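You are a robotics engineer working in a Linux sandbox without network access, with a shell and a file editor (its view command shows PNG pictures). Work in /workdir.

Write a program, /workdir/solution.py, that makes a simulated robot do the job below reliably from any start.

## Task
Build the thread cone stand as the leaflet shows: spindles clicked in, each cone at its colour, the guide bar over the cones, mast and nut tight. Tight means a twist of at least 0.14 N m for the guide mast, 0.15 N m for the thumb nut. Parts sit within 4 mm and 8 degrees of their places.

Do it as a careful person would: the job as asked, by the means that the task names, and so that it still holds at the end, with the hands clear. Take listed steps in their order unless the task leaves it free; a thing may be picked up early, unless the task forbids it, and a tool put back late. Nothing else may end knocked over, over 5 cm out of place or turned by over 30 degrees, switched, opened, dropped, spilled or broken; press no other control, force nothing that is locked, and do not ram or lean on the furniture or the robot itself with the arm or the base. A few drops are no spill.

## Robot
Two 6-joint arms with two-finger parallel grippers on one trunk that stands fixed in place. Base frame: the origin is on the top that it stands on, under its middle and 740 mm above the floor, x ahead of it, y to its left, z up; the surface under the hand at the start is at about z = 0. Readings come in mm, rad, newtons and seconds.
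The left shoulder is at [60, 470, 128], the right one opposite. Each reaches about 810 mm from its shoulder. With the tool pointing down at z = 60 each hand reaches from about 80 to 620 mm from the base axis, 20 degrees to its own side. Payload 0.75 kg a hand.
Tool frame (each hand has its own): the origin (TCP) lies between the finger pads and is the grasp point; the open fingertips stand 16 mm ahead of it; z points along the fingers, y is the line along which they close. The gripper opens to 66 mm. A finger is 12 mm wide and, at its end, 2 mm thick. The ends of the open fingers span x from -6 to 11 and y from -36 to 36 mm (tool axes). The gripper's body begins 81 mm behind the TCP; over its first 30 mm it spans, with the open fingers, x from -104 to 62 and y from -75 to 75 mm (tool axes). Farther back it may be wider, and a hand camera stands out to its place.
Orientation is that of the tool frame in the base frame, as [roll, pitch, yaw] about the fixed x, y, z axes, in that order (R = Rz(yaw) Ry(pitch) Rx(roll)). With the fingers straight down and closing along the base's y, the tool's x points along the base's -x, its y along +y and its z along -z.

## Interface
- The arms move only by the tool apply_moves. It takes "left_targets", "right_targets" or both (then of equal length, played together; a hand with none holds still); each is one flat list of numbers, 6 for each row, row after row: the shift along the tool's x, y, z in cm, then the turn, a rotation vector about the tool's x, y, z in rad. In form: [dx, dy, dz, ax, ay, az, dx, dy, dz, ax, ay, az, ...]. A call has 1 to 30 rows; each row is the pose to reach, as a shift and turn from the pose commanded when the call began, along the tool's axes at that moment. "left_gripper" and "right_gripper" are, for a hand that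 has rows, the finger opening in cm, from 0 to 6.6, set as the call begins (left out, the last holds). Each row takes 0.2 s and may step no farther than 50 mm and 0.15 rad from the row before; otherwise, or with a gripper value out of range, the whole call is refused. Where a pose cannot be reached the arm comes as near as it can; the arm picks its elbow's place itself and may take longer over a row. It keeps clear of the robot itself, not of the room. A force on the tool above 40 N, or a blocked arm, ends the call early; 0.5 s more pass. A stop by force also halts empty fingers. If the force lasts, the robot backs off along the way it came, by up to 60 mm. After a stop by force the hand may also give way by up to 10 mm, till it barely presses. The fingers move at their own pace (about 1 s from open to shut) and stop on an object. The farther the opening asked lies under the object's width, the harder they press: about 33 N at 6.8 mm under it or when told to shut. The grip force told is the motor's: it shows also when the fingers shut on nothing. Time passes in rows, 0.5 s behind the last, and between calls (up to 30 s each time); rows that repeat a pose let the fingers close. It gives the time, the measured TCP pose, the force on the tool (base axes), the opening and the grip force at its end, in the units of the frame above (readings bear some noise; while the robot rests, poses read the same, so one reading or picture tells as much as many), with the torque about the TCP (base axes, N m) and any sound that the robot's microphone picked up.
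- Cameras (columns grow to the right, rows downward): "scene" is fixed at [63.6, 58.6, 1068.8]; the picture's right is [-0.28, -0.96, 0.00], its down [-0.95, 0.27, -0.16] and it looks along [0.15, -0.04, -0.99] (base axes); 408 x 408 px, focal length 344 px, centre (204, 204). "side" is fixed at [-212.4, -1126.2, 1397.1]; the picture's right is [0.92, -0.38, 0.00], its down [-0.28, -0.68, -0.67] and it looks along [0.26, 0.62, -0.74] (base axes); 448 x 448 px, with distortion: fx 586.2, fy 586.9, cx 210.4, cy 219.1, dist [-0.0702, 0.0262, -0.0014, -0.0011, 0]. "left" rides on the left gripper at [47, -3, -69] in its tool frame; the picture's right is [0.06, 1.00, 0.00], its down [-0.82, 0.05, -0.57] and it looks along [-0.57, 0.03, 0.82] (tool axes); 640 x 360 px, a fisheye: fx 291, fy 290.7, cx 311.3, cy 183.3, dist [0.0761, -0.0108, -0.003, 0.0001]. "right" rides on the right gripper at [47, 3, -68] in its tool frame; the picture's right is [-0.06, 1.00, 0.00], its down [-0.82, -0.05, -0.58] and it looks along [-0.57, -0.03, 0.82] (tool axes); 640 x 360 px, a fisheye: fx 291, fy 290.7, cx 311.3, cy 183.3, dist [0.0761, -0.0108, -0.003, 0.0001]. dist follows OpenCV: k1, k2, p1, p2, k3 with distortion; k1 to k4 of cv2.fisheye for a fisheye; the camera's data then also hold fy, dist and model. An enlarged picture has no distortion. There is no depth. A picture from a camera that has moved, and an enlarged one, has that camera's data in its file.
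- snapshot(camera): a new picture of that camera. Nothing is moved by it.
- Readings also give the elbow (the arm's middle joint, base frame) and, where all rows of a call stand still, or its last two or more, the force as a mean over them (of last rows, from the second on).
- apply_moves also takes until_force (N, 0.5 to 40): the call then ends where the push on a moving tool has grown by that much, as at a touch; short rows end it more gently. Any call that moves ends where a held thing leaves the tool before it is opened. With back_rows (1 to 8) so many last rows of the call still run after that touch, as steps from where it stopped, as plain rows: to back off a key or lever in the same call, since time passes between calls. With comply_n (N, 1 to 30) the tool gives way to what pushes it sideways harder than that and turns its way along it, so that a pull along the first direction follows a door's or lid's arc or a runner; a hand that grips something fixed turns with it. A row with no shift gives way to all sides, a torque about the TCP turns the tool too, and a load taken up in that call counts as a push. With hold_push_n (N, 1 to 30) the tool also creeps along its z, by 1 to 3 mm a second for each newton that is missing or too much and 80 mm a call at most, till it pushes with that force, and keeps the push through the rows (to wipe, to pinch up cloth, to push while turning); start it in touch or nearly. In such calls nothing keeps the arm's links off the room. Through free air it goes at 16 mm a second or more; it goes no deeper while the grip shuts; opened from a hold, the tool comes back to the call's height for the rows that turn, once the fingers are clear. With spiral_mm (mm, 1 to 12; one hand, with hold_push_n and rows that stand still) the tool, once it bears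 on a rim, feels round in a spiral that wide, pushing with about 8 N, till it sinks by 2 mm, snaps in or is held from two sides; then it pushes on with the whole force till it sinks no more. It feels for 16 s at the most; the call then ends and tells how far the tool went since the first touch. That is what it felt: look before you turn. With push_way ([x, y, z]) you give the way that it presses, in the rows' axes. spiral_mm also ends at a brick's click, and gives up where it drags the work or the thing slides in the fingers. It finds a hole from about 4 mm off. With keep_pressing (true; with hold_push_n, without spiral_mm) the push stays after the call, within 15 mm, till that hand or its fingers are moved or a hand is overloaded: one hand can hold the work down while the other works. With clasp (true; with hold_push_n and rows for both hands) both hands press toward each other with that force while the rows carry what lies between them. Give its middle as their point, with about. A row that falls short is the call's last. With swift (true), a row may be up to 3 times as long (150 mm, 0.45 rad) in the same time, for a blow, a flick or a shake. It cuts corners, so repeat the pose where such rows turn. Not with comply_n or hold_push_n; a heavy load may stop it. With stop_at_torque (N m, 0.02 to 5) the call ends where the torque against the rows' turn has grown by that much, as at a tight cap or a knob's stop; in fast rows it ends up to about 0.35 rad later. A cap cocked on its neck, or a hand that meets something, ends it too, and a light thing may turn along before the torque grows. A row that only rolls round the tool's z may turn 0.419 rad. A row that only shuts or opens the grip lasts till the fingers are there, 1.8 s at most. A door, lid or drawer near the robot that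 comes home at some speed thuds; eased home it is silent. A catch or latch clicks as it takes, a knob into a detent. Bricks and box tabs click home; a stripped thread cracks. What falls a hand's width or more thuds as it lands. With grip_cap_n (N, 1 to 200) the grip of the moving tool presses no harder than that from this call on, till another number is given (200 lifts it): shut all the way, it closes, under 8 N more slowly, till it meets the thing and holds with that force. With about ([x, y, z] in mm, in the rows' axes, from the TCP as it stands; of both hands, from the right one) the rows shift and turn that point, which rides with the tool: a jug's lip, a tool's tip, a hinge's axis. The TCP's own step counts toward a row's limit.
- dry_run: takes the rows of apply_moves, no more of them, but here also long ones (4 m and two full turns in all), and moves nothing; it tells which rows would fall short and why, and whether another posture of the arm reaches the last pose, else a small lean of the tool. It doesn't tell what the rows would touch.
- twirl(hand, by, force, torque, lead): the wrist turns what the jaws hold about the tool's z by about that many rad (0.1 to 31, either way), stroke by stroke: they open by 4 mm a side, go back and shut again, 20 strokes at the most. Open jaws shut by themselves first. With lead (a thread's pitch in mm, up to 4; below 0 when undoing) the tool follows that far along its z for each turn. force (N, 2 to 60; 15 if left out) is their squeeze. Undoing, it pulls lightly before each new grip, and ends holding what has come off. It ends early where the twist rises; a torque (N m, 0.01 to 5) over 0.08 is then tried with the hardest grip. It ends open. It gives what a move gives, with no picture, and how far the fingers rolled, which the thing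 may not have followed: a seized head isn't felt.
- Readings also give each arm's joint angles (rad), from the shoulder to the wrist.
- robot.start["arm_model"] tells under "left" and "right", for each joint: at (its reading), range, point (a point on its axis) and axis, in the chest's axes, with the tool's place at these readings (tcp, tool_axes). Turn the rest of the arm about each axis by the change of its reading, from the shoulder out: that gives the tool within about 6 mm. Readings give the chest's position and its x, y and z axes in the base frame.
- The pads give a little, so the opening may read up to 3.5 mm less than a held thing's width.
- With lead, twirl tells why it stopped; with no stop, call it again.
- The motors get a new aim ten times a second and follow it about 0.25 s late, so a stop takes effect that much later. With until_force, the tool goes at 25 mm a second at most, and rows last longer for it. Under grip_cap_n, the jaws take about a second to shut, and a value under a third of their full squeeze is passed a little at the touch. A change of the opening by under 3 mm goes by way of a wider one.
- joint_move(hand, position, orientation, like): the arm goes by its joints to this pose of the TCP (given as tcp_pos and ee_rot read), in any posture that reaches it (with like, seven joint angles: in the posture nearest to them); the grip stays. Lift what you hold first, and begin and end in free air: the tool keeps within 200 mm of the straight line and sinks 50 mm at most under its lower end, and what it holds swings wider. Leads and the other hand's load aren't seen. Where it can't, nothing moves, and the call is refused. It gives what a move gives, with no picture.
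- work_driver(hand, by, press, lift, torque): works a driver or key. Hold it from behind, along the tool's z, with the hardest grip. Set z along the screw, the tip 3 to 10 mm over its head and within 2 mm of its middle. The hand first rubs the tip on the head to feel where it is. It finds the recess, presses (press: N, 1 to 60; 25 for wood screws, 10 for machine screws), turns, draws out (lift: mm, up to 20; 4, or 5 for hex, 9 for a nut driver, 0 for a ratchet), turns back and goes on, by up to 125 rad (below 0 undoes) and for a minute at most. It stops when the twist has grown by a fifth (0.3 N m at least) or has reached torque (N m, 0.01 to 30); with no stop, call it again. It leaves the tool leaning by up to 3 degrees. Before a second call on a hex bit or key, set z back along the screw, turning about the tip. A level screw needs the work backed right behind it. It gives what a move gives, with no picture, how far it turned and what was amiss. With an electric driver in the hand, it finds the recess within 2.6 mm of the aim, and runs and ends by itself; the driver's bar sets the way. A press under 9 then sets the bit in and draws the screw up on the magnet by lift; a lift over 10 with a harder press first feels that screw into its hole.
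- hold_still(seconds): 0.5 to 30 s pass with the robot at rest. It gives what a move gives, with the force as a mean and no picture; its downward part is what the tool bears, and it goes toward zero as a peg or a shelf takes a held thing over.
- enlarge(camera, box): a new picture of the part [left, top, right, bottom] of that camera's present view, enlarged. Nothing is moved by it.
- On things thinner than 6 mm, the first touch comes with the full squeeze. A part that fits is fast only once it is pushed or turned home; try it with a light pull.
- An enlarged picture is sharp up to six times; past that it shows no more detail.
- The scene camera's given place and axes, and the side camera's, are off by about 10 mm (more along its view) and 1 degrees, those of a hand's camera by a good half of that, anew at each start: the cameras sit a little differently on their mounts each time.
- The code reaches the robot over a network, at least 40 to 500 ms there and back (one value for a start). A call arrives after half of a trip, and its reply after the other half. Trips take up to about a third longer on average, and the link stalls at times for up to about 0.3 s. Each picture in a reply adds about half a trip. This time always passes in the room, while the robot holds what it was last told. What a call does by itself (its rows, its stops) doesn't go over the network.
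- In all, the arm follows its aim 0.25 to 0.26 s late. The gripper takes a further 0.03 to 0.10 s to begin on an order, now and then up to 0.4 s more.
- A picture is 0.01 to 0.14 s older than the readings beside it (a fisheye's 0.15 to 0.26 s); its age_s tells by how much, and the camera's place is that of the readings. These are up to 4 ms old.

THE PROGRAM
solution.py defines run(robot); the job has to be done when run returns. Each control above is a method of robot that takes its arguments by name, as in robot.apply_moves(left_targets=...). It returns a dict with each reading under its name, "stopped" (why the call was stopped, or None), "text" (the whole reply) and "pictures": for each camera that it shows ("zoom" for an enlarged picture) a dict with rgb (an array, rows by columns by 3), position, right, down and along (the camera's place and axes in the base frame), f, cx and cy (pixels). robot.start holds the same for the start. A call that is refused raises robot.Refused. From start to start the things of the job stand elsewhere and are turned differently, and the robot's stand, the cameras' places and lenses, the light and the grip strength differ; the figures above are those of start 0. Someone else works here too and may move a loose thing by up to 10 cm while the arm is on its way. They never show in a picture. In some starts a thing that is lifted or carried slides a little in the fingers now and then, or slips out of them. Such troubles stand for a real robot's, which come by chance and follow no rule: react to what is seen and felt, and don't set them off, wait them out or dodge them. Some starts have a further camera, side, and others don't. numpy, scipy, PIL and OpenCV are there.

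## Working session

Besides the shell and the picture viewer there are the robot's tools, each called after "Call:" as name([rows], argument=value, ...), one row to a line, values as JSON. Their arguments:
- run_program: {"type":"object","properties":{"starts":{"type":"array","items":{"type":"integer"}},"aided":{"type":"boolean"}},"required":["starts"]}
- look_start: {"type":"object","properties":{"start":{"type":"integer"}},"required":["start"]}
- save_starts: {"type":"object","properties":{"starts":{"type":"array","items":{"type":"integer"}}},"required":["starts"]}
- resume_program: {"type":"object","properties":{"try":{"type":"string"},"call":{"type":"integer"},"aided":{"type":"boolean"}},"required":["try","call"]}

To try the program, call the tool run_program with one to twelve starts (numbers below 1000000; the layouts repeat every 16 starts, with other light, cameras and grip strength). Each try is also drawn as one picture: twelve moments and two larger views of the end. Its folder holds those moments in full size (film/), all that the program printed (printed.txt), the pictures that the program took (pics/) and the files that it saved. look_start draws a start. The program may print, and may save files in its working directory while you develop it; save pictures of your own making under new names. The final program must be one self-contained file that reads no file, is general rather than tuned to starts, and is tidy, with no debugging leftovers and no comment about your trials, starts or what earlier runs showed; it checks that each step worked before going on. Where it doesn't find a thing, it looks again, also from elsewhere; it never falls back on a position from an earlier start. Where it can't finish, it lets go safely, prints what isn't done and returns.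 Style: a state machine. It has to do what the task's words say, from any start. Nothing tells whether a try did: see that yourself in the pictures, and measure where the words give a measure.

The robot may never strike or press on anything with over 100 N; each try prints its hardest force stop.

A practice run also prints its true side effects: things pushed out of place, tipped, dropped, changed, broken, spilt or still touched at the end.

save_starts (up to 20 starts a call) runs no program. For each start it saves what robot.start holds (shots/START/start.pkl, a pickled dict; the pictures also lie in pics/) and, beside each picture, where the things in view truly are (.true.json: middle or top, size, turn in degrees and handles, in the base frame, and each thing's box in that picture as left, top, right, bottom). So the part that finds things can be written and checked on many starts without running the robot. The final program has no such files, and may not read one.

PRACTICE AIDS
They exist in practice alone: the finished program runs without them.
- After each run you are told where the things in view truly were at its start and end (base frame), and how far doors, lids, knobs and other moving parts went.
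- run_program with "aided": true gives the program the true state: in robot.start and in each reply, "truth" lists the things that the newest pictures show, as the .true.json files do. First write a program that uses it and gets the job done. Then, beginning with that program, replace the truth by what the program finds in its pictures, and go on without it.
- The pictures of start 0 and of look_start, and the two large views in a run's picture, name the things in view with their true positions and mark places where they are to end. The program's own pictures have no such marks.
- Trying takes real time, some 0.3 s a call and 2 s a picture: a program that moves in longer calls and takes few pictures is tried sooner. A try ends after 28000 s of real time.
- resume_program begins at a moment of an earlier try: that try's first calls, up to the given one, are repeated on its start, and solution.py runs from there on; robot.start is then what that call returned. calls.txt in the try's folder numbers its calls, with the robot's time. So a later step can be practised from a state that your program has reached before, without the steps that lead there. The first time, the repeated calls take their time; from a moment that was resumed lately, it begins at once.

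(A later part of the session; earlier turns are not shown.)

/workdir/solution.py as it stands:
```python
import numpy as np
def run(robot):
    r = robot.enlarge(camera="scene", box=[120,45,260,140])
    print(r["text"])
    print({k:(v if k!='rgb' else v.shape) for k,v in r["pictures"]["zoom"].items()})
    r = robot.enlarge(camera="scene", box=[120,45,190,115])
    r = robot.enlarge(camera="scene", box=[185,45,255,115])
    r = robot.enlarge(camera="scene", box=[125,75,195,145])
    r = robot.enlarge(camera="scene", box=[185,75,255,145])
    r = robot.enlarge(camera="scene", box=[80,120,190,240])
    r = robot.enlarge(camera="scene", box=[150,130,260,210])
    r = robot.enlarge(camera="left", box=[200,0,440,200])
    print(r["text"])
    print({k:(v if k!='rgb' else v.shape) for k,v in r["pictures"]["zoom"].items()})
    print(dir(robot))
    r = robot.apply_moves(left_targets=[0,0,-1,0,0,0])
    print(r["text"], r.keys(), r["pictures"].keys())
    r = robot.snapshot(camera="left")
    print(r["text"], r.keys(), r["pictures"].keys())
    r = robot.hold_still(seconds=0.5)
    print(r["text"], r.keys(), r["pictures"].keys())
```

Call:
run_program(starts=[8])

```text
start 8: the program ran to its end; ended at 4 s after 11 calls; force stops 0; side effects: none; picture: runs/002_start8/film.png
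truly, at the start (base frame, mm): cone adapter middle [192.0, 242.0, 22.0], turned 37.0 degrees; cone adapter middle [120.0, 32.0, 17.0], turned -35.0 degrees; cone adapter middle [456.0, 225.0, 26.0], turned 64.0 degrees; cone adapter middle [322.0, 237.0, 26.0], turned 7.0 degrees; overlocker cone middle [308.0, -424.0, 50.0], turned -70.0 degrees; overlocker cone middle [356.0, -339.0, 50.0], turned -69.0 degrees; overlocker cone middle [240.0, -272.0, 50.0], turned -136.0 degrees; overlocker cone middle [350.0, -265.0, 50.0], turned -90.0 degrees; thread guide bar middle [455.0, -50.0, 24.0], turned -90.0 degrees; steel spindle middle [260.0, 312.0, 53.0], turned -90.0 degrees; steel spindle middle [260.0, 267.0, 53.0], turned -90.0 degrees; steel spindle middle [260.0, 222.0, 53.0], turned -90.0 degrees; steel spindle middle [260.0, 177.0, 53.0], turned -90.0 degrees; guide mast middle [440.0, 150.0, 93.0], turned -90.0 degrees; thumb nut middle [469.0, -238.0, 17.0], turned 47.0 degrees; red top middle [476.0, 468.0, 32.0], its own corners (two of the hem, then the upper outer ends) [[480.0, 389.0, 1.0], [472.0, 461.0, 1.0], [574.0, 517.0, 1.0], [399.0, 413.0, 1.0]], the middle of its top edge [498.0, 552.0, 5.0], 21% lying open
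truly, at the end (base frame, mm): cone adapter middle [192.0, 242.0, 22.0], turned 37.0 degrees; cone adapter middle [120.0, 32.0, 17.0], turned -35.0 degrees; cone adapter middle [456.0, 225.0, 26.0], turned 64.0 degrees; cone adapter middle [322.0, 237.0, 26.0], turned 7.0 degrees; overlocker cone middle [308.0, -424.0, 50.0], turned -70.0 degrees; overlocker cone middle [356.0, -339.0, 50.0], turned -69.0 degrees; overlocker cone middle [240.0, -272.0, 50.0], turned -136.0 degrees; overlocker cone middle [350.0, -265.0, 50.0], turned -90.0 degrees; thread guide bar middle [455.0, -50.0, 24.0], turned -90.0 degrees; steel spindle middle [260.0, 312.0, 53.0], turned -90.0 degrees; steel spindle middle [260.0, 267.0, 53.0], turned -90.0 degrees; steel spindle middle [260.0, 222.0, 53.0], turned -90.0 degrees; steel spindle middle [260.0, 177.0, 53.0], turned -90.0 degrees; guide mast middle [440.0, 150.0, 93.0], turned -90.0 degrees; thumb nut middle [469.0, -238.0, 17.0], turned 47.0 degrees; red top middle [476.0, 468.0, 32.0], its own corners (two of the hem, then the upper outer ends) [[480.0, 389.0, 1.0], [472.0, 461.0, 1.0], [574.0, 517.0, 1.0], [399.0, 413.0, 1.0]], the middle of its top edge [498.0, 552.0, 5.0], 21% lying open
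shook__', '__weakref__', '_answer', '_n', 'start']
time_s: 2.4
left_tcp_pos: [347.6, 296.4, 258.0]
left_ee_rot: [3.133, -0.011, 3.14]
left_wrist_force: [-3.1, 2.7, -4.4]
left_ft_torque: [-0.05, -0.16, 0.01]
left_width: 66.1
left_finger_force: 0.1
left_joint angles: [0.545, -0.065, 0.0, 1.548, 0.0, 1.674, 0.541]
left_elbow: [94.0, 449.1, 430.9]
right_tcp_pos: [400.7, -597.3, 209.1]
right_ee_rot: [3.127, -0.037, 3.14]
right_wrist_force: [1.3, 0.0, 0.8]
right_ft_torque: [-0.04, 0.0, -0.02]
right_width: 66.1
right_finger_force: 0.0
right_joint angles: [-0.358, 0.042, 0.0, 1.583, 0.0, 1.555, -0.358]
right_elbow: [127.1, -494.9, 425.1]
left joints allow a turn about the tool's z of: [3.491, -2.443]
chest position: [-0.1, -0.1, 128.0]
chest axes: [[1.0, 0.0, 0.0], [0.0, 1.0, 0.0], [0.0, 0.0, 1.0]] dict_keys(['stopped', 'text', 'time_s', 'left_tcp_pos', 'left_ee_rot', 'left_wrist_force', 'left_ft_torque', 'left_width', 'left_finger_force', 'left_joint angles', 'left_elbow', 'right_tcp_pos', 'right_ee_rot', 'right_wrist_force', 'right_ft_torque', 'right_width', 'right_finger_force', 'right_joint angles', 'right_elbow', "left joints allow a turn about the tool's z of", 'chest position', 'chest axes', 'pictures']) dict_keys([])
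taken dict_keys(['stopped', 'text', 'taken', 'pictures']) dict_keys(['left'])
time_s: 3.7
left_tcp_pos: [347.8, 296.2, 259.2]
left_ee_rot: [3.135, -0.011, 3.14]
left_wrist_force: [-3.5, 2.2, -4.1]
left_mean force: [-3.48, 1.82, -3.78]
left_ft_torque: [-0.07, -0.17, 0.02]
left_width: 66.1
left_finger_force: 0.1
left_joint angles: [0.545, -0.065, 0.0, 1.543, 0.0, 1.676, 0.541]
left_elbow: [94.0, 449.1, 430.9]
right_tcp_pos: [400.7, -597.3, 209.1]
right_ee_rot: [3.127, -0.037, 3.14]
right_wrist_force: [0.4, 0.3, -0.2]
right_mean force: [0.91, 0.0, 0.19]
right_ft_torque: [-0.03, 0.02, 0.0]
right_width: 66.1
right_finger_force: 0.1
right_joint angles: [-0.358, 0.042, 0.0, 1.585, 0.0, 1.555, -0.358]
right_elbow: [127.1, -494.9, 425.1]
chest position: [-0.1, -0.1, 128.0]
chest axes: [[1.0, 0.0, 0.0], [0.0, 1.0, 0.0], [0.0, 0.0, 1.0]] dict_keys(['stopped', 'text', 'time_s', 'left_tcp_pos', 'left_ee_rot', 'left_wrist_force', 'left_mean force', 'left_ft_torque', 'left_width', 'left_finger_force', 'left_joint angles', 'left_elbow', 'right_tcp_pos', 'right_ee_rot', 'right_wrist_force', 'right_mean force', 'right_ft_torque', 'right_width', 'right_finger_force', 'right_joint angles', 'right_elbow', 'chest position', 'chest axes', 'pictures']) dict_keys([])
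```

```bash
cd /workdir; ls -R runs/002_start8; cat runs/002_start8/calls.txt; head -c 2500 runs/002_start8/printed.txt; python3 -c "
import cv2,glob
for f in sorted(glob.glob('runs/002_start8/pics/*.png')): print(f, cv2.imread(f).shape)"
```

```text
runs/002_start8:
calls.txt
film
film.png
pics
printed.txt
solution.py

runs/002_start8/film:
00_0s.png
01_0s.png
02_0s.png
03_0s.png
04_0s.png
05_0s.png
06_4s.png
07_4s.png
08_4s.png
09_4s.png
10_4s.png
11_4s.png

runs/002_start8/pics:
000_left.json
000_left.png
000_right.json
000_right.png
000_scene.json
000_scene.png
000_side.json
000_side.png
001_zoom.json
001_zoom.png
002_zoom.json
002_zoom.png
003_zoom.json
003_zoom.png
004_zoom.json
004_zoom.png
005_zoom.json
005_zoom.png
006_zoom.json
006_zoom.png
007_zoom.json
007_zoom.png
008_zoom.json
008_zoom.png
010_left.json
010_left.png
1 0.1 s enlarge
2 0.3 s enlarge
3 0.5 s enlarge
4 0.7 s enlarge
5 0.9 s enlarge
6 1.1 s enlarge
7 1.2 s enlarge
8 1.4 s enlarge
9 2.4 s apply_moves
10 2.5 s snapshot
11 3.7 s hold_still
2.91 times; it has an f, cx and cy of its own
{'position': array([-112.6,  -23.9, 1073.9]), 'right': array([-0.1064, -0.9943,  0.    ]), 'down': array([-0.9414,  0.1008, -0.3218]), 'along': array([ 0.3199, -0.0342, -0.9468]), 'f': 937.2, 'cx': 244.8, 'cy': 528.9, 'age_s': 0.033, 'rgb': (408, 408, 3)}
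2.26 times; it has an f, cx and cy of its own
{'position': array([301.5, 292.3, 319.1]), 'right': array([-0.0557,  0.9984,  0.0062]), 'down': array([0.8202, 0.0422, 0.5704]), 'along': array([ 0.5693,  0.0368, -0.8213]), 'f': 657.1, 'cx': 294.0, 'cy': 546.3, 'age_s': 0.235, 'rgb': (640, 640, 3)}
['Refused', '__class__', '__delattr__', '__dict__', '__dir__', '__doc__', '__eq__', '__firstlineno__', '__format__', '__ge__', '__getattr__', '__getattribute__', '__getstate__', '__gt__', '__hash__', '__init__', '__init_subclass__', '__le__', '__lt__', '__module__', '__ne__', '__new__', '__reduce__', '__reduce_ex__', '__repr__', '__setattr__', '__sizeof__', '__static_attributes__', '__str__', '__subclasshook__', '__weakref__', '_answer', '_n', 'start']
time_s: 2.4
left_tcp_pos: [347.6, 296.4, 258.0]
left_ee_rot: [3.133, -0.011, 3.14]
left_wrist_force: [-3.1, 2.7, -4.4]
left_ft_torque: [-0.05, -0.16, 0.01]
left_width: 66.1
left_finger_force: 0.1
left_joint angles: [0.545, -0.065, 0.0, 1.548, 0.0, 1.674, 0.541]
left_elbow: [94.0, 449.1, 430.9]
right_tcp_pos: [400.7, -597.3, 209.1]
right_ee_rot: [3.127, -0.037, 3.14]
right_wrist_force: [1.3, 0.0, 0.8]
right_ft_torque: [-0.04, 0.0, -0.02]
right_width: 66.1
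right_finger_force: 0.0
right_joint angles: [-0.358, 0.042, 0.0, 1.583, 0.0, 1.555, -0.358]
right_elbow: [127.1, -494.9, 425.1]
left joints allow a turn about the tool's z of: [3.491, -2.443]
chest position: [-0.1, -0.1, 128.0]
chest axes: [[1.0, 0.0, 0.0], [0.0, 1.0, 0.0], [0.0, 0.0, 1.0]] dict_keys(['stopped', 'text', 'time_s', 'left_tcp_pos', 'left_ee_rot', 'left_wrist_force', 'left_ft_torque', 'left_width', 'left_finger_force', 'left_joint angles', 'left_elbow', 'right_tcp_pos', 'right_ee_rot', 'right_wrist_force', 'right_ft_torque', 'right_width', 'right_finger_force', 'right_joint angles', 'right_elbow', "left joints allow a turn about the tool's z of", 'chest position', 'chest axes', 'pictures']) dict_keys([])
taken dict_keys(['stopped', 'text', 'taken', 'pictures']) dict_keys(['left'])
time_s: 3.7
left_tcp_pos: [347.8, 296.2, 259.2]
left_ee_rot: [3.135, -0.011, 3.14]
left_wrist_force: [-3.5, 2.2, -4.1]
left_mean force: [-3.48, 1.82, -3.78]
left_ft_torque: [-0.07, runs/002_start8/pics/000_left.png (360, 640, 3)
runs/002_start8/pics/000_right.png (360, 640, 3)
runs/002_start8/pics/000_scene.png (408, 408, 3)
runs/002_start8/pics/000_side.png (448, 448, 3)
runs/002_start8/pics/001_zoom.png (408, 408, 3)
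runs/002_start8/pics/002_zoom.png (408, 408, 3)
runs/002_start8/pics/003_zoom.png (408, 408, 3)
runs/002_start8/pics/004_zoom.png (408, 408, 3)
runs/002_start8/pics/005_zoom.png (408, 408, 3)
runs/002_start8/pics/006_zoom.png (408, 408, 3)
runs/002_start8/pics/007_zoom.png (408, 408, 3)
runs/002_start8/pics/008_zoom.png (640, 640, 3)
runs/002_start8/pics/010_left.png (360, 640, 3)
```

```bash
cd /workdir; python3 -c "
import cv2,glob,numpy as np
L=[cv2.resize(cv2.imread(f'runs/002_start8/pics/00{i}_zoom.png'),(640,640),interpolation=cv2.INTER_CUBIC) for i in range(2,8)]
cv2.imwrite('tmp/a.png',np.vstack([np.hstack([L[0],L[1],L[4]]),np.hstack([L[2],L[3],L[5]])]))"
```

```text
(no output)
```

View /workdir/tmp/a.png

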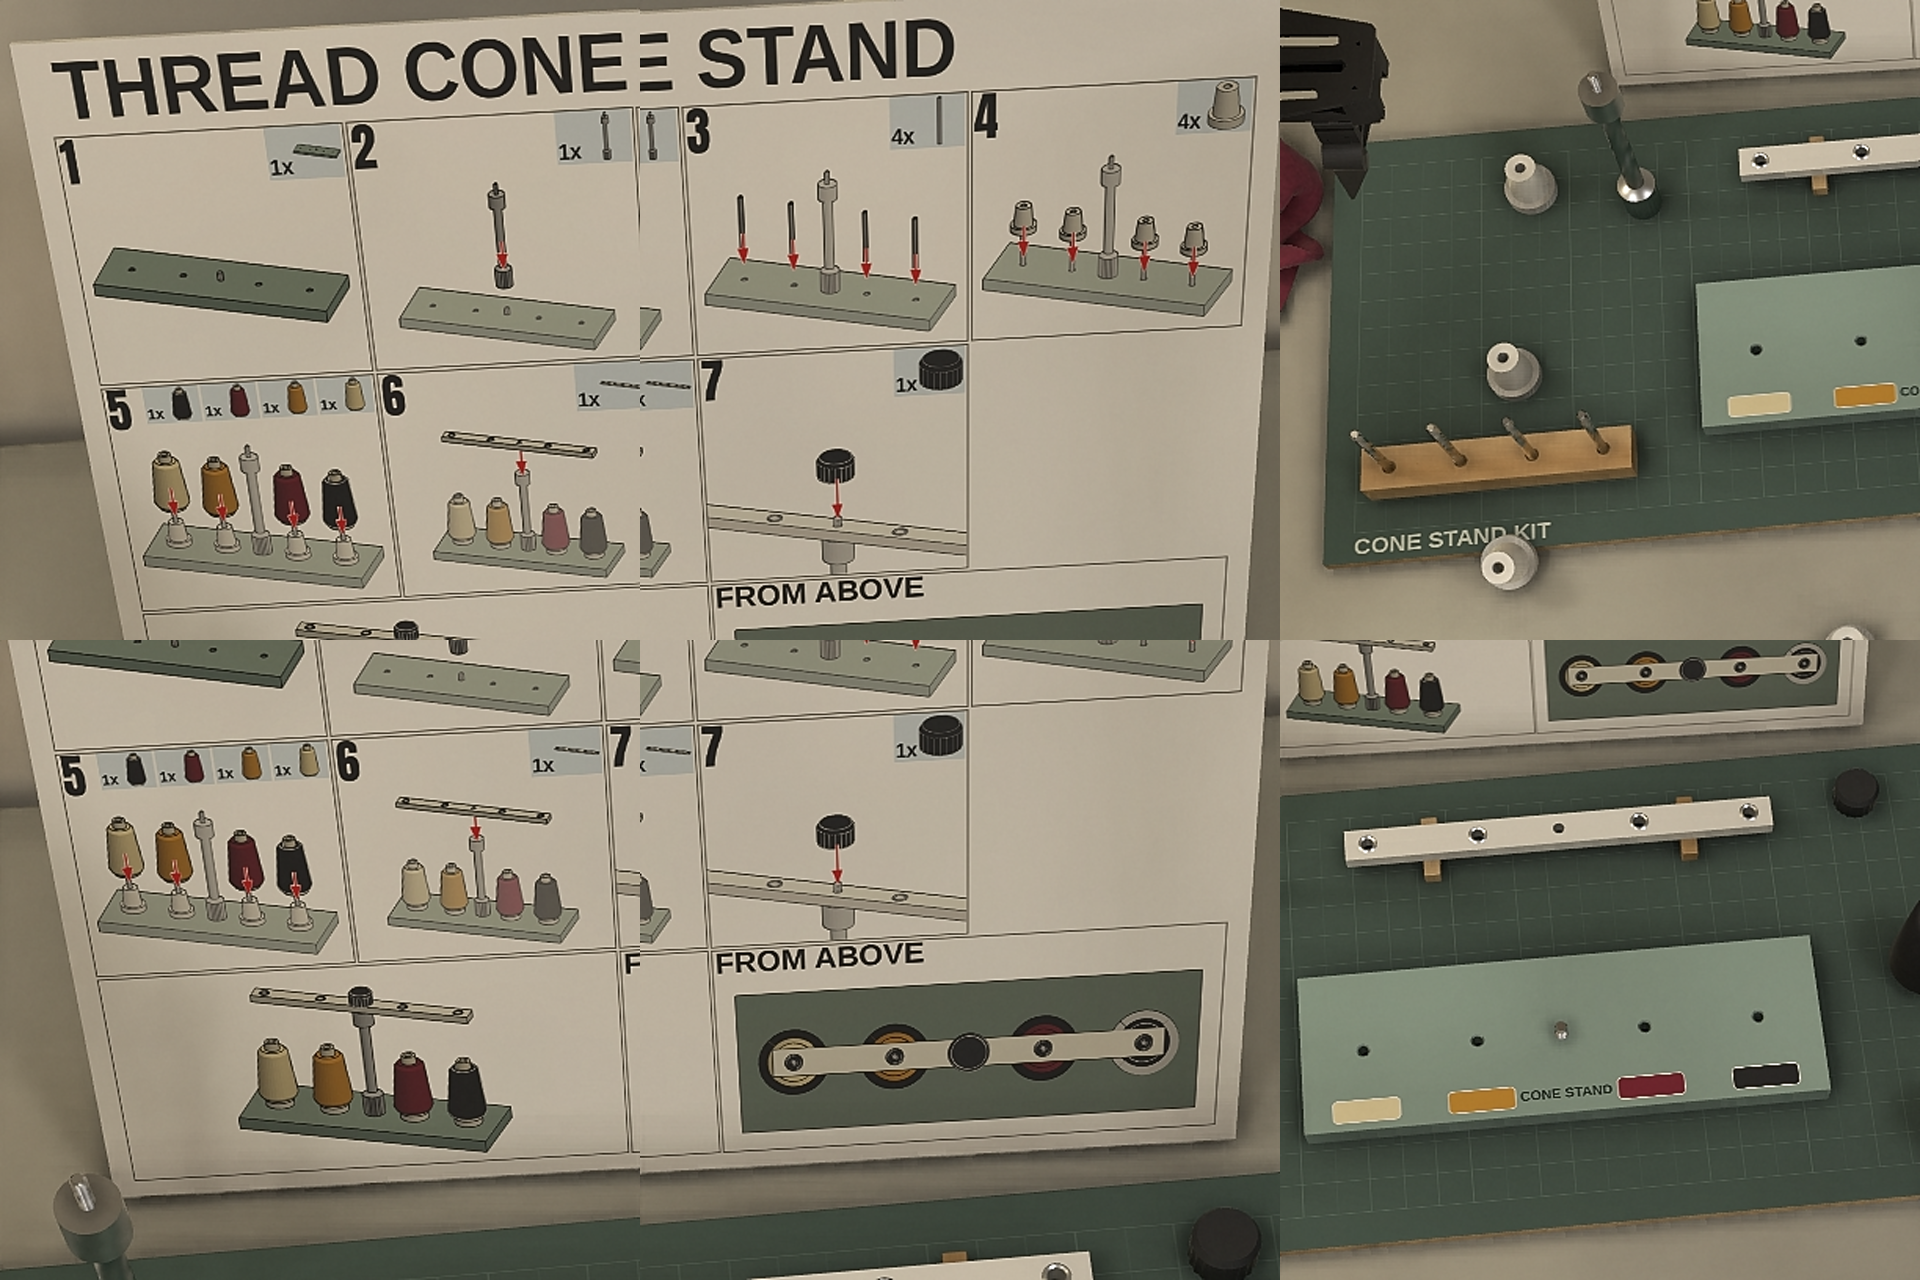

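Call:
look_start(start=1)

```text
time_s: 0.0
left_tcp_pos: [314.3, 348.7, 256.6]
left_ee_rot: [3.138, -0.009, 3.14]
left_wrist_force: [0.2, 0.8, 0.0]
left_ft_torque: [0.01, 0.0, -0.01]
left_width: 66.0
left_finger_force: 0.0
left_joint angles: [0.445, -0.246, 0.0, 1.742, 0.0, 1.656, 0.442]
left_elbow: [46.1, 476.9, 433.0]
right_tcp_pos: [290.5, -4.1, 221.0]
right_ee_rot: [-3.127, -0.005, -3.141]
right_wrist_force: [0.9, 0.1, -0.9]
right_ft_torque: [-0.02, -0.01, -0.03]
right_width: 66.0
right_finger_force: 0.1
right_joint angles: [1.112, 0.719, 0.0, 0.492, 0.0, 1.946, 1.11]
right_elbow: [166.9, -252.9, 315.1]
chest position: [0.0, -0.1, 127.8]
chest axes: [[1.0, -0.0002, 0.0], [0.0002, 1.0, 0.0], [0.0, 0.0, 1.0]]
pictures: runs/003_start1/pics/000_scene.png, runs/003_start1/pics/000_right.png, runs/003_start1/pics/000_left.png, runs/003_start1/pics/000_side.png
```

View /workdir/runs/002_start8/film.png

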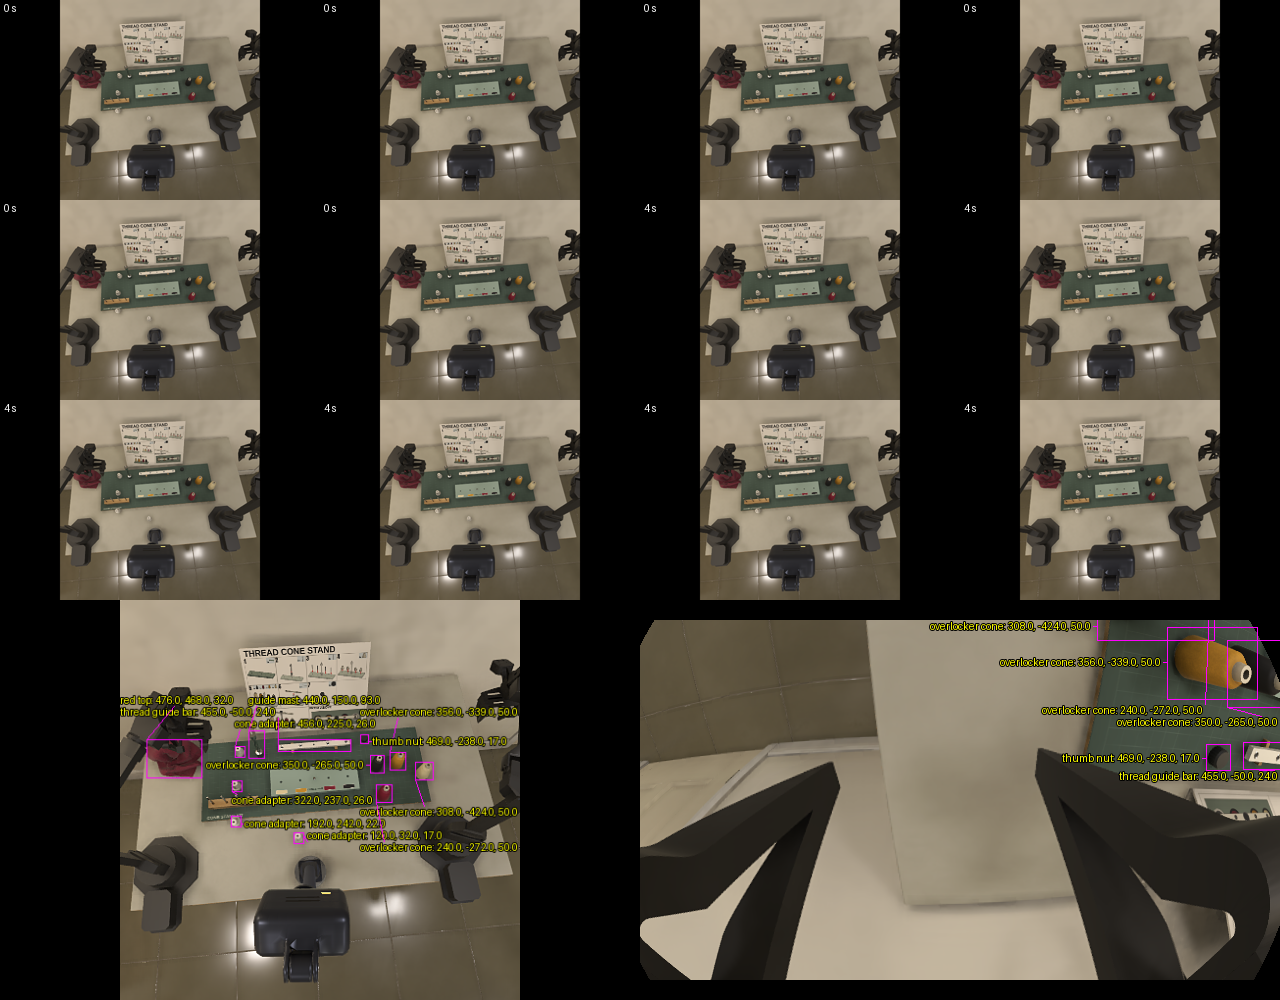

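```bash
mkdir -p /workdir/dev; cd /workdir/dev; cat > xlib.py <<'E'
import numpy as np, pickle, cv2
from scipy.spatial.transform import Rotation as Rot
def rpy(r): return Rot.from_euler('xyz', r).as_matrix()
def rv(v): return Rot.from_rotvec(v).as_matrix()
def lg(R): return Rot.from_matrix(R).as_rotvec()
DOWN=np.diag([-1.,1,-1])
class X:
    def __init__(s, robot):
        s.r=robot; s.last=robot.start; s.log=[]; s.n=0
    def pose(s,h): return np.array(s.last[h+'_tcp_pos'],float), rpy(s.last[h+'_ee_rot'])
    def call(s,name,**k):
        r=getattr(s.r,name)(**k); s.n+=1
        if 'time_s' in r: s.last=r
        return r
    def go(s,h,p,R=None,step=30,grip=None,rstep=0.12,**k):
        p0,R0=s.pose(h)
        if R is None: R=R0
        d=R0.T@(np.array(p,float)-p0); w=lg(R0.T@R)
        n=int(max(1,np.ceil(np.linalg.norm(d)/step),np.ceil(np.linalg.norm(w)/rstep)))
        if n>30:
            s.go(h,p0+R0@d*0.5,R0@rv(w*.5),step,grip,rstep); return s.go(h,p,R,step,grip,rstep,**k)
        rows=[x for i in range(1,n+1) for x in list(d*i/n/10)+list(w*i/n)]
        a={h+'_targets':[float(x) for x in rows]}
        if grip is not None: a[h+'_gripper']=grip/10
        r=s.call('apply_moves',**a,**k)
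        if r['stopped']: print('STOP',r['stopped'])
        return r
    def rel(s,h,d,w=(0,0,0),n=1,hold=0,grip=None,**k):
        p0,R0=s.pose(h); d=R0.T@np.array(d,float); w=R0.T@np.array(w,float)
        rows=[x for i in list(range(1,n+1))+[n]*hold for x in list(d*i/n/10)+list(w*i/n)]
        a={h+'_targets':[float(x) for x in rows]}
        if grip is not None: a[h+'_gripper']=grip/10
        r=s.call('apply_moves',**a,**k)
        if r['stopped']: print('STOP',r['stopped'])
        return r
    def pic(s,cam,box=None,tag=''):
        r=s.call('snapshot',camera=cam) if box is None else s.call('enlarge',camera=cam,box=[int(b) for b in box])
        p=r['pictures'][cam if box is None else 'zoom']
        s.log.append(dict(tag=tag,cam=cam,box=box,pic=p,read={k:v for k,v in s.last.items() if k not in('pictures','text')}))
        return p
    def save(s,name='log.pkl'):
        pickle.dump(dict(log=s.log,start={k:v for k,v in s.r.start.items()}),open(name,'wb'))
def project(c,P):
    P=np.atleast_2d(P)-c['position']; x,y,z=P@c['right'],P@c['down'],P@c['along']
    if c.get('model')=='fisheye':
        r=np.hypot(x,y); t=np.arctan2(r,z); k=c['dist']; td=t*(1+k[0]*t**2+k[1]*t**4+k[2]*t**6+k[3]*t**8); s=td/np.maximum(r,1e-9)
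        return np.c_[c['f']*x*s+c['cx'],c['fy']*y*s+c['cy']]
    x,y=x/z,y/z
    if c.get('model')=='radial':
        k=c['dist']; r2=x*x+y*y; g=1+k[0]*r2+k[1]*r2**2+k[4]*r2**3
        x,y=x*g+2*k[2]*x*y+k[3]*(r2+2*x*x), y*g+k[2]*(r2+2*y*y)+2*k[3]*x*y
    return np.c_[c['f']*x+c['cx'],c.get('fy',c['f'])*y+c['cy']]
E
cat > e1.py <<'E'
def run(robot):
    x=X(robot); sc=robot.start['pictures']['scene']
    x.go('left',[330,250,400])
    R0=np.array([[1,0,0],[0,0,-1],[0,1,0.]])  # z along -y
    R0=rv([-np.pi/2,0,0])@DOWN
    print(R0)
    P=np.array([330,0,400.])
    x.go('left',P,R0); 
    for g in (6,40):
      for a in ((0,45,90,135,180) if g==6 else (180,90,0)):
        R=R0@rv([0,0,np.radians(a)])
        x.go('left',P,R,grip=g); r=x.go('left',P,R)
        print(a,r['left_tcp_pos'],r['left_ee_rot'],r['left_joint angles'],r['left_width'])
        p,Rr=x.pose('left'); c=project(sc,p-Rr[:,2]*110)[0]
        x.pic('scene',[c[0]-85,c[1]-85,c[0]+85,c[1]+85],tag=f'{g}_{a}')
      x.pic('left')
    print(r['text'])
    x.save()
E
cat xlib.py e1.py > ../solution.py
```

```text
(no output)
```

Call:
run_program(starts=[8])

```text
start 8: the program ran to its end; ended at 31 s after 28 calls; force stops 0; side effects: none; picture: runs/004_start8/film.png
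truly, at the start (base frame, mm): cone adapter middle [192.0, 242.0, 22.0], turned 37.0 degrees; cone adapter middle [120.0, 32.0, 17.0], turned -35.0 degrees; cone adapter middle [456.0, 225.0, 26.0], turned 64.0 degrees; cone adapter middle [322.0, 237.0, 26.0], turned 7.0 degrees; overlocker cone middle [308.0, -424.0, 50.0], turned -70.0 degrees; overlocker cone middle [356.0, -339.0, 50.0], turned -69.0 degrees; overlocker cone middle [240.0, -272.0, 50.0], turned -136.0 degrees; overlocker cone middle [350.0, -265.0, 50.0], turned -90.0 degrees; thread guide bar middle [455.0, -50.0, 24.0], turned -90.0 degrees; steel spindle middle [260.0, 312.0, 53.0], turned -90.0 degrees; steel spindle middle [260.0, 267.0, 53.0], turned -90.0 degrees; steel spindle middle [260.0, 222.0, 53.0], turned -90.0 degrees; steel spindle middle [260.0, 177.0, 53.0], turned -90.0 degrees; guide mast middle [440.0, 150.0, 93.0], turned -90.0 degrees; thumb nut middle [469.0, -238.0, 17.0], turned 47.0 degrees; red top middle [476.0, 468.0, 32.0], its own corners (two of the hem, then the upper outer ends) [[480.0, 389.0, 1.0], [472.0, 461.0, 1.0], [574.0, 517.0, 1.0], [399.0, 413.0, 1.0]], the middle of its top edge [498.0, 552.0, 5.0], 21% lying open
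truly, at the end (base frame, mm): cone adapter middle [192.0, 242.0, 22.0], turned 37.0 degrees; cone adapter middle [120.0, 32.0, 17.0], turned -35.0 degrees; cone adapter middle [456.0, 225.0, 26.0], turned 64.0 degrees; cone adapter middle [322.0, 237.0, 26.0], turned 7.0 degrees; overlocker cone middle [308.0, -424.0, 50.0], turned -70.0 degrees; overlocker cone middle [356.0, -339.0, 50.0], turned -69.0 degrees; overlocker cone middle [240.0, -272.0, 50.0], turned -136.0 degrees; overlocker cone middle [350.0, -265.0, 50.0], turned -90.0 degrees; thread guide bar middle [455.0, -50.0, 24.0], turned -90.0 degrees; steel spindle middle [260.0, 312.0, 53.0], turned -90.0 degrees; steel spindle middle [260.0, 267.0, 53.0], turned -90.0 degrees; steel spindle middle [260.0, 222.0, 53.0], turned -90.0 degrees; steel spindle middle [260.0, 177.0, 53.0], turned -90.0 degrees; guide mast middle [440.0, 150.0, 93.0], turned -90.0 degrees; thumb nut middle [469.0, -238.0, 17.0], turned 47.0 degrees; cone stand base middle [320.0, -40.0, 23.0], turned -90.0 degrees
[[-1.00000000e+00  0.00000000e+00  0.00000000e+00]
 [ 0.00000000e+00  2.22044605e-16 -1.00000000e+00]
 [ 0.00000000e+00 -1.00000000e+00 -2.22044605e-16]]
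0 [331.1, -0.8, 398.0] [-1.567, -0.009, -3.138] [0.787, 0.082, 0.0, 1.571, 1.658, 0.785, -0.112] 5.3
45 [331.5, 0.7, 396.5] [-1.578, 0.785, 3.135] [0.782, 0.082, 0.0, 1.571, 1.642, 0.794, -0.895] 5.3
90 [330.0, -1.1, 397.0] [-2.993, 1.564, 1.717] [0.787, 0.082, 0.0, 1.567, 1.637, 0.787, -1.674] 5.3
135 [331.4, -0.9, 400.1] [1.569, 0.775, 0.004] [0.787, 0.08, 0.0, 1.566, 1.649, 0.78, -2.475] 5.3
180 [329.4, -0.7, 401.2] [1.583, 0.159, -0.002] [0.787, 0.08, 0.0, 1.553, 1.616, 0.789, -3.06] 5.3
180 [329.5, -0.5, 405.6] [1.588, 0.126, -0.004] [0.787, 0.079, 0.0, 1.536, 1.588, 0.789, -3.061] 40.3
90 [329.7, 0.1, 400.7] [-2.423, 1.569, 2.29] [0.785, 0.079, 0.0, 1.564, 1.637, 0.789, -1.667] 40.3
0 [330.2, 0.7, 398.9] [-1.569, -0.007, -3.138] [0.785, 0.077, 0.0, 1.574, 1.655, 0.787, -0.11] 40.3
time_s: 30.3
left_tcp_pos: [330.2, 0.7, 398.9]
left_ee_rot: [-1.569, -0.007, -3.138]
left_wrist_force: [3.0, -1.5, 0.3]
left_ft_torque: [-0.02, 0.01, -0.1]
left_width: 40.3
left_finger_force: 0.0
left_joint angles: [0.785, 0.077, 0.0, 1.574, 1.655, 0.787, -0.11]
left_elbow: [118.1, 412.2, 423.0]
right_tcp_pos: [400.5, -597.7, 209.2]
right_ee_rot: [3.126, -0.037, 3.138]
right_wrist_force: [-1.8, 1.0, -1.4]
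right_ft_torque: [-0.05, -0.05, -0.02]
right_width: 66.1
right_finger_force: 0.0
right_joint angles: [-0.36, 0.042, 0.0, 1.583, 0.002, 1.557, -0.358]
right_elbow: [127.1, -494.9, 425.1]
left joints allow a turn about the tool's z of: [2.967, -3.142]
chest position: [-0.1, -0.1, 128.0]
chest axes: [[1.0, 0.0, 0.0], [0.0, 1.0, 0.0], [0.0, 0.0, 1.0]]
```

```bash
cd /workdir; ls runs/004_start8; cat > dev/v1.py <<'E'
import sys; sys.path.insert(0,'/workdir/dev')
from xlib import *
L=pickle.load(open('/workdir/runs/004_start8/log.pkl','rb'))['log']
out=[]
for e in L:
    if e['cam']!='scene': continue
    c=e['pic']; im=cv2.resize(c['rgb'][:,:,::-1],None,fx=1.5,fy=1.5,interpolation=cv2.INTER_CUBIC)
    im=(255*(im/255.)**0.6).astype(np.uint8)
    p=np.array(e['read']['left_tcp_pos']); R=rpy(e['read']['left_ee_rot'])
    def pt(q): return tuple(((project(c,p+R@np.array(q,float))[0]+.5)*1.5).astype(int))
    for z in (0,-50,-100,-150,-200):
        cv2.circle(im,pt([0,0,z]),3,(0,0,255),-1)
    for a in (-100,-50,50,100):
        cv2.circle(im,pt([a,0,-100]),3,(0,255,0) if a>0 else (0,120,0),-1)
        cv2.circle(im,pt([0,a,-100]),3,(255,0,0),-1)
    cv2.circle(im,pt([47,-3,-69]),3,(0,255,255),-1)
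    cv2.putText(im,e['tag'],(5,20),0,.7,(255,255,255),2)
    out.append(im)
cv2.imwrite('/workdir/tmp/a.png',np.vstack([np.hstack(out[0:3]),np.hstack([out[4],out[6],out[7]])]))
E
python3 dev/v1.py
```

```text
calls.txt
film
film.png
log.pkl
pics
printed.txt
solution.py
```

View /workdir/tmp/a.png

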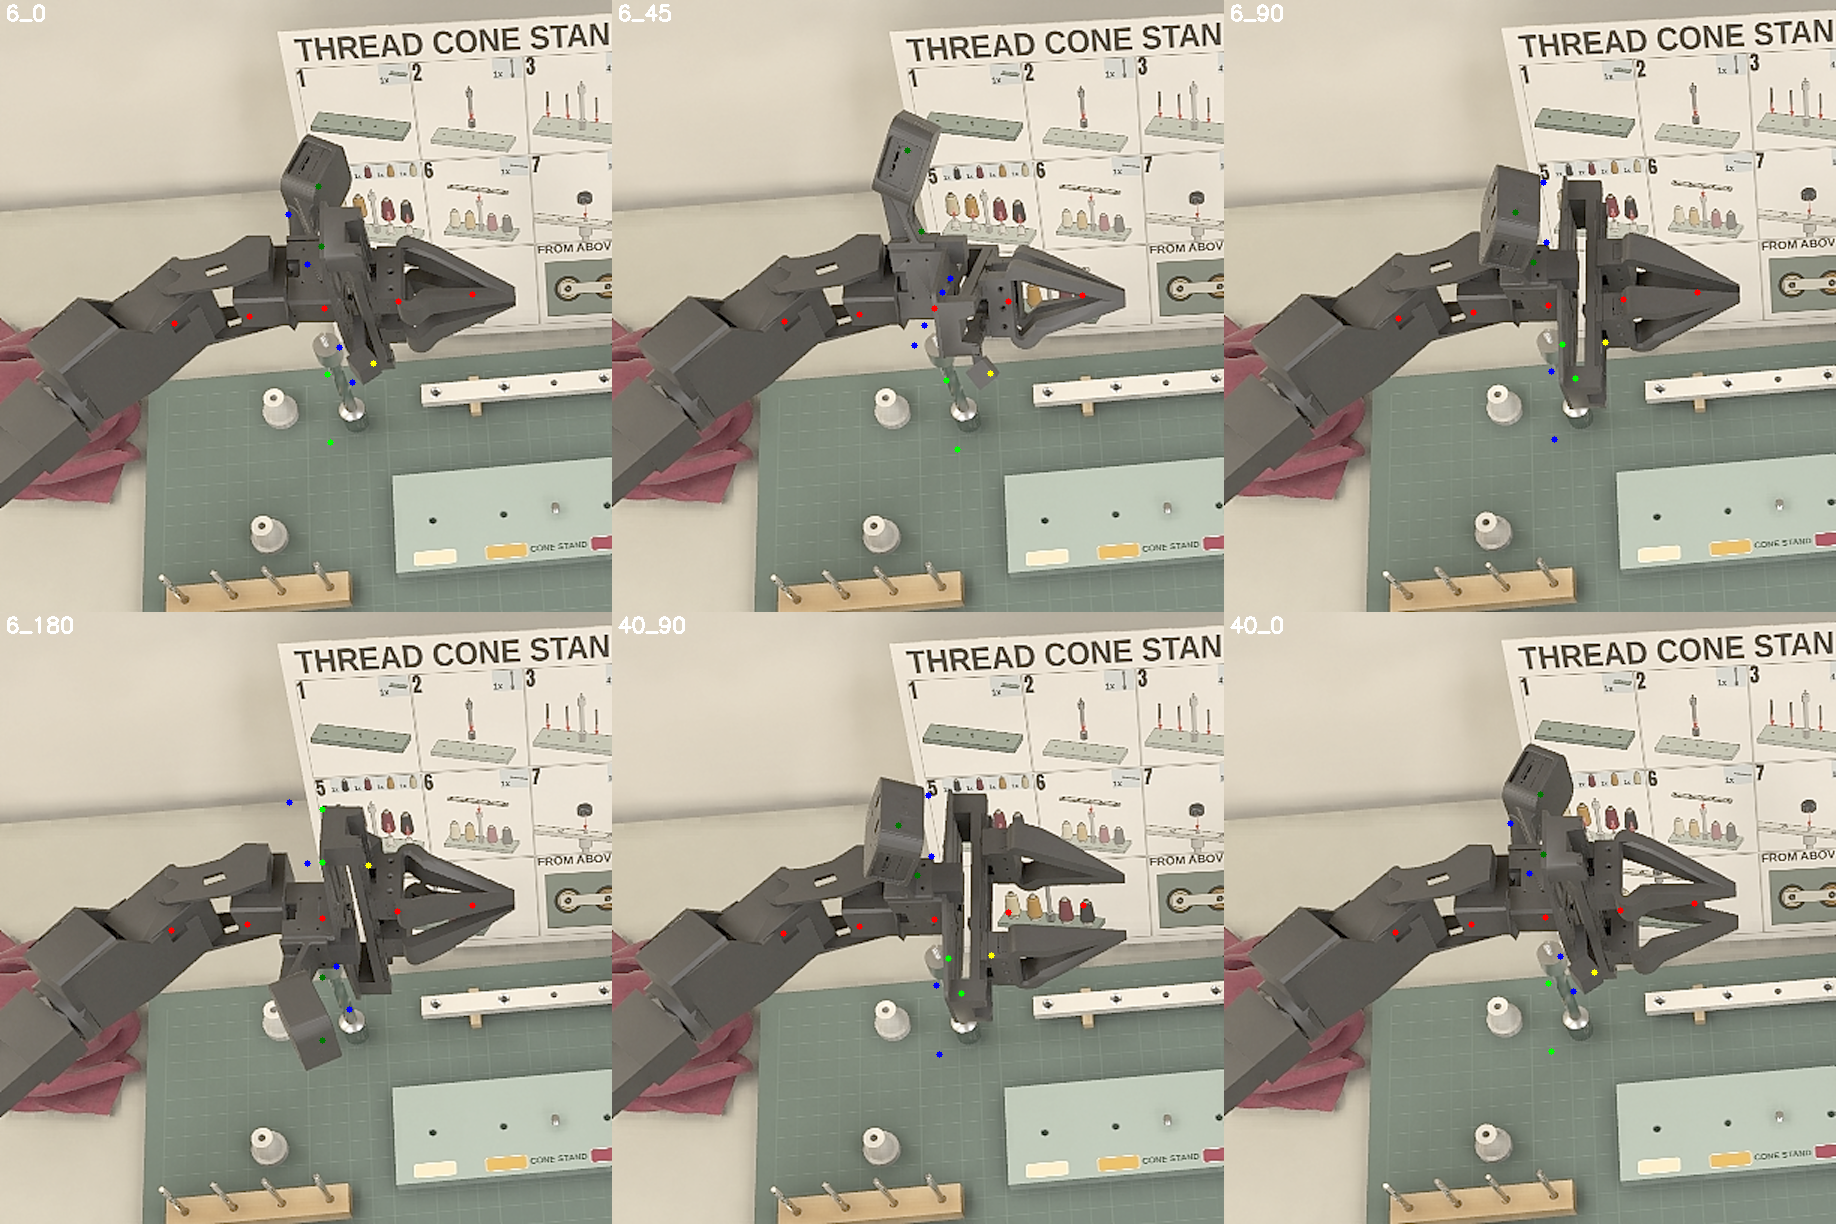

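```bash
cd /workdir/dev; cat > e2.py <<'E'
def run(robot):
    x=X(robot); sc=robot.start['pictures']['scene']
    x.go('left',[250,520,300])
    x.go('right',[330,-500,400])
    C=np.array([330,-380,400.])
    v=C-sc['position']; v/=np.linalg.norm(v)
    z=np.array([.3,1,0]); z-=v*(z@v); z/=np.linalg.norm(z)
    for tag,g,ax in (('y',6,'y'),('x',6,'x'),('x66',66,'x')):
        if ax=='y': R=np.c_[np.cross(v,z),v,z]
        else: R=np.c_[v,np.cross(z,v),z]
        if ax=='y' and R[0,0]>0: R=R@rv([0,0,np.pi])
        P=C+R[:,2]*50
        x.go('right',P,R,grip=g); r=x.go('right',P,R)
        c=project(sc,C-R[:,2]*10)[0]
        x.pic('scene',[c[0]-50,c[1]-50,c[0]+50,c[1]+50],tag=tag)
    # from the tip
    z=-v; xx=np.array([1.,0,0]); xx-=z*(xx@z); xx/=np.linalg.norm(xx); R=np.c_[xx,np.cross(z,xx),z]
    C2=sc['position']+v*550
    r=x.call('dry_run',right_targets=[0,0,0,0,0,0]); print(r['text'])
    x.go('right',[330,-560,350],DOWN)
    x.go('right',[250,-600,300],DOWN)
    for P in ([320,-40,20],[320,-150,20],[320,70,20],[455,-50,20],[260,245,40],[440,150,90],[469,-238,20],[350,-300,50],[322,237,20]):
        c=project(sc,np.array(P))[0]
        x.pic('scene',[c[0]-34,c[1]-34,c[0]+34,c[1]+34],tag='p')
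    c=project(sc,np.array([320,-40,9]))[0]
    for dx in (-100,0,100):
        x.pic('scene',[c[0]+dx-68,c[1]-68,c[0]+dx+68,c[1]+68],tag='m')
    x.save()
E
cat xlib.py e2.py > ../solution.py
```

```text
(no output)
```

Call:
run_program(starts=[8])

```text
start 8: the program ran to its end; ended at 24 s after 26 calls; force stops 0; side effects: none; picture: runs/005_start8/film.png
truly, at the start (base frame, mm): cone adapter middle [192.0, 242.0, 22.0], turned 37.0 degrees; cone adapter middle [120.0, 32.0, 17.0], turned -35.0 degrees; cone adapter middle [456.0, 225.0, 26.0], turned 64.0 degrees; cone adapter middle [322.0, 237.0, 26.0], turned 7.0 degrees; overlocker cone middle [308.0, -424.0, 50.0], turned -70.0 degrees; overlocker cone middle [356.0, -339.0, 50.0], turned -69.0 degrees; overlocker cone middle [240.0, -272.0, 50.0], turned -136.0 degrees; overlocker cone middle [350.0, -265.0, 50.0], turned -90.0 degrees; thread guide bar middle [455.0, -50.0, 24.0], turned -90.0 degrees; steel spindle middle [260.0, 312.0, 53.0], turned -90.0 degrees; steel spindle middle [260.0, 267.0, 53.0], turned -90.0 degrees; steel spindle middle [260.0, 222.0, 53.0], turned -90.0 degrees; steel spindle middle [260.0, 177.0, 53.0], turned -90.0 degrees; guide mast middle [440.0, 150.0, 93.0], turned -90.0 degrees; thumb nut middle [469.0, -238.0, 17.0], turned 47.0 degrees; red top middle [476.0, 468.0, 32.0], its own corners (two of the hem, then the upper outer ends) [[480.0, 389.0, 1.0], [472.0, 461.0, 1.0], [574.0, 517.0, 1.0], [399.0, 413.0, 1.0]], the middle of its top edge [498.0, 552.0, 5.0], 21% lying open
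truly, at the end (base frame, mm): cone adapter middle [192.0, 242.0, 22.0], turned 37.0 degrees; cone adapter middle [120.0, 32.0, 17.0], turned -35.0 degrees; cone adapter middle [456.0, 225.0, 26.0], turned 64.0 degrees; cone adapter middle [322.0, 237.0, 26.0], turned 7.0 degrees; overlocker cone middle [308.0, -424.0, 50.0], turned -70.0 degrees; overlocker cone middle [356.0, -339.0, 50.0], turned -69.0 degrees; overlocker cone middle [240.0, -272.0, 50.0], turned -136.0 degrees; overlocker cone middle [350.0, -265.0, 50.0], turned -90.0 degrees; thread guide bar middle [455.0, -50.0, 24.0], turned -90.0 degrees; steel spindle middle [260.0, 312.0, 53.0], turned -90.0 degrees; steel spindle middle [260.0, 267.0, 53.0], turned -90.0 degrees; steel spindle middle [260.0, 222.0, 53.0], turned -90.0 degrees; steel spindle middle [260.0, 177.0, 53.0], turned -90.0 degrees; guide mast middle [440.0, 150.0, 93.0], turned -90.0 degrees; thumb nut middle [469.0, -238.0, 17.0], turned 47.0 degrees; red top middle [476.0, 468.0, 32.0], its own corners (two of the hem, then the upper outer ends) [[480.0, 389.0, 1.0], [472.0, 461.0, 1.0], [574.0, 517.0, 1.0], [399.0, 413.0, 1.0]], the middle of its top edge [498.0, 552.0, 5.0], 21% lying open
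every row is in reach
```

```bash
cd /workdir; cat > dev/v2.py <<'E'
import sys; sys.path.insert(0,'/workdir/dev')
from xlib import *
L=pickle.load(open('/workdir/runs/005_start8/log.pkl','rb'))['log']
out=[]
for e in L[:3]:
    c=e['pic']
    p=np.array(e['read']['right_tcp_pos']); R=rpy(e['read']['right_ee_rot'])
    s=2.4
    zz,aa=np.meshgrid(np.arange(-190,50,1/s),np.arange(-130,130,1/s))
    Q=np.zeros(zz.shape+(3,)); Q[...,2]=zz; Q[...,0 if e['tag']=='y' else 1]=aa
    uv=project(c,p+Q.reshape(-1,3)@R.T).reshape(zz.shape+(2,)).astype(np.float32)
    im=cv2.remap(c['rgb'][:,:,::-1],uv[...,0],uv[...,1],cv2.INTER_CUBIC)
    im=(255*(im/255.)**0.5).astype(np.uint8)
    for z in range(-180,50,20):
        for a in range(-120,130,20):
            cv2.circle(im,(int((z+190)*s),int((a+130)*s)),2,(0,0,255) if z and a else (0,255,0),-1)
    out.append(im)
cv2.imwrite('/workdir/tmp/a.png',np.hstack(out))
E
python3 dev/v2.py
```

```text
(no output)
```

View /workdir/tmp/a.png

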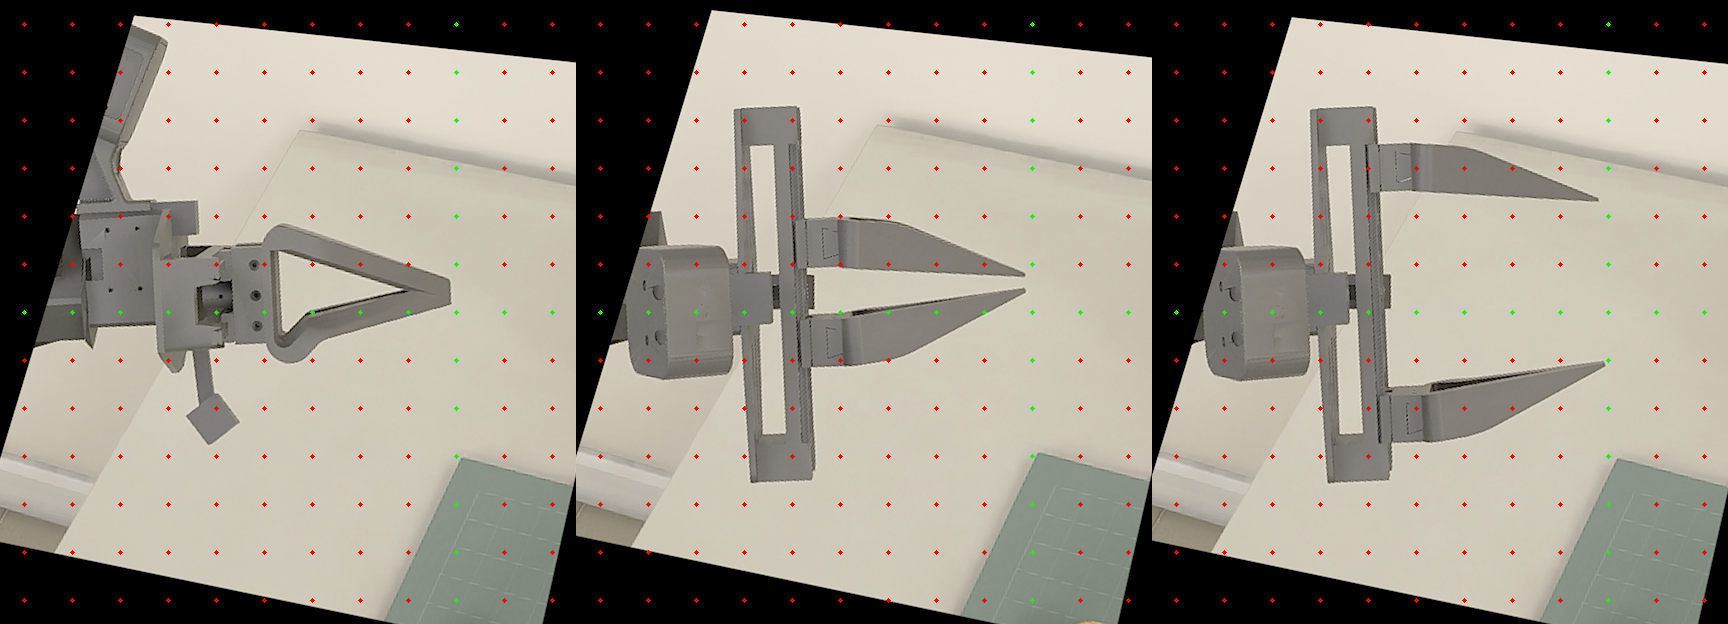

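```bash
cd /workdir; cat > dev/v3.py <<'E'
import sys; sys.path.insert(0,'/workdir/dev')
from xlib import *
L=pickle.load(open('/workdir/runs/005_start8/log.pkl','rb'))['log']
ims=[e['pic']['rgb'][:,:,::-1] for e in L[3:]]
cv2.imwrite('/workdir/tmp/a.png',np.vstack([np.hstack(ims[i:i+4]) for i in (0,4,8)]))
E
python3 dev/v3.py
```

```text
(no output)
```

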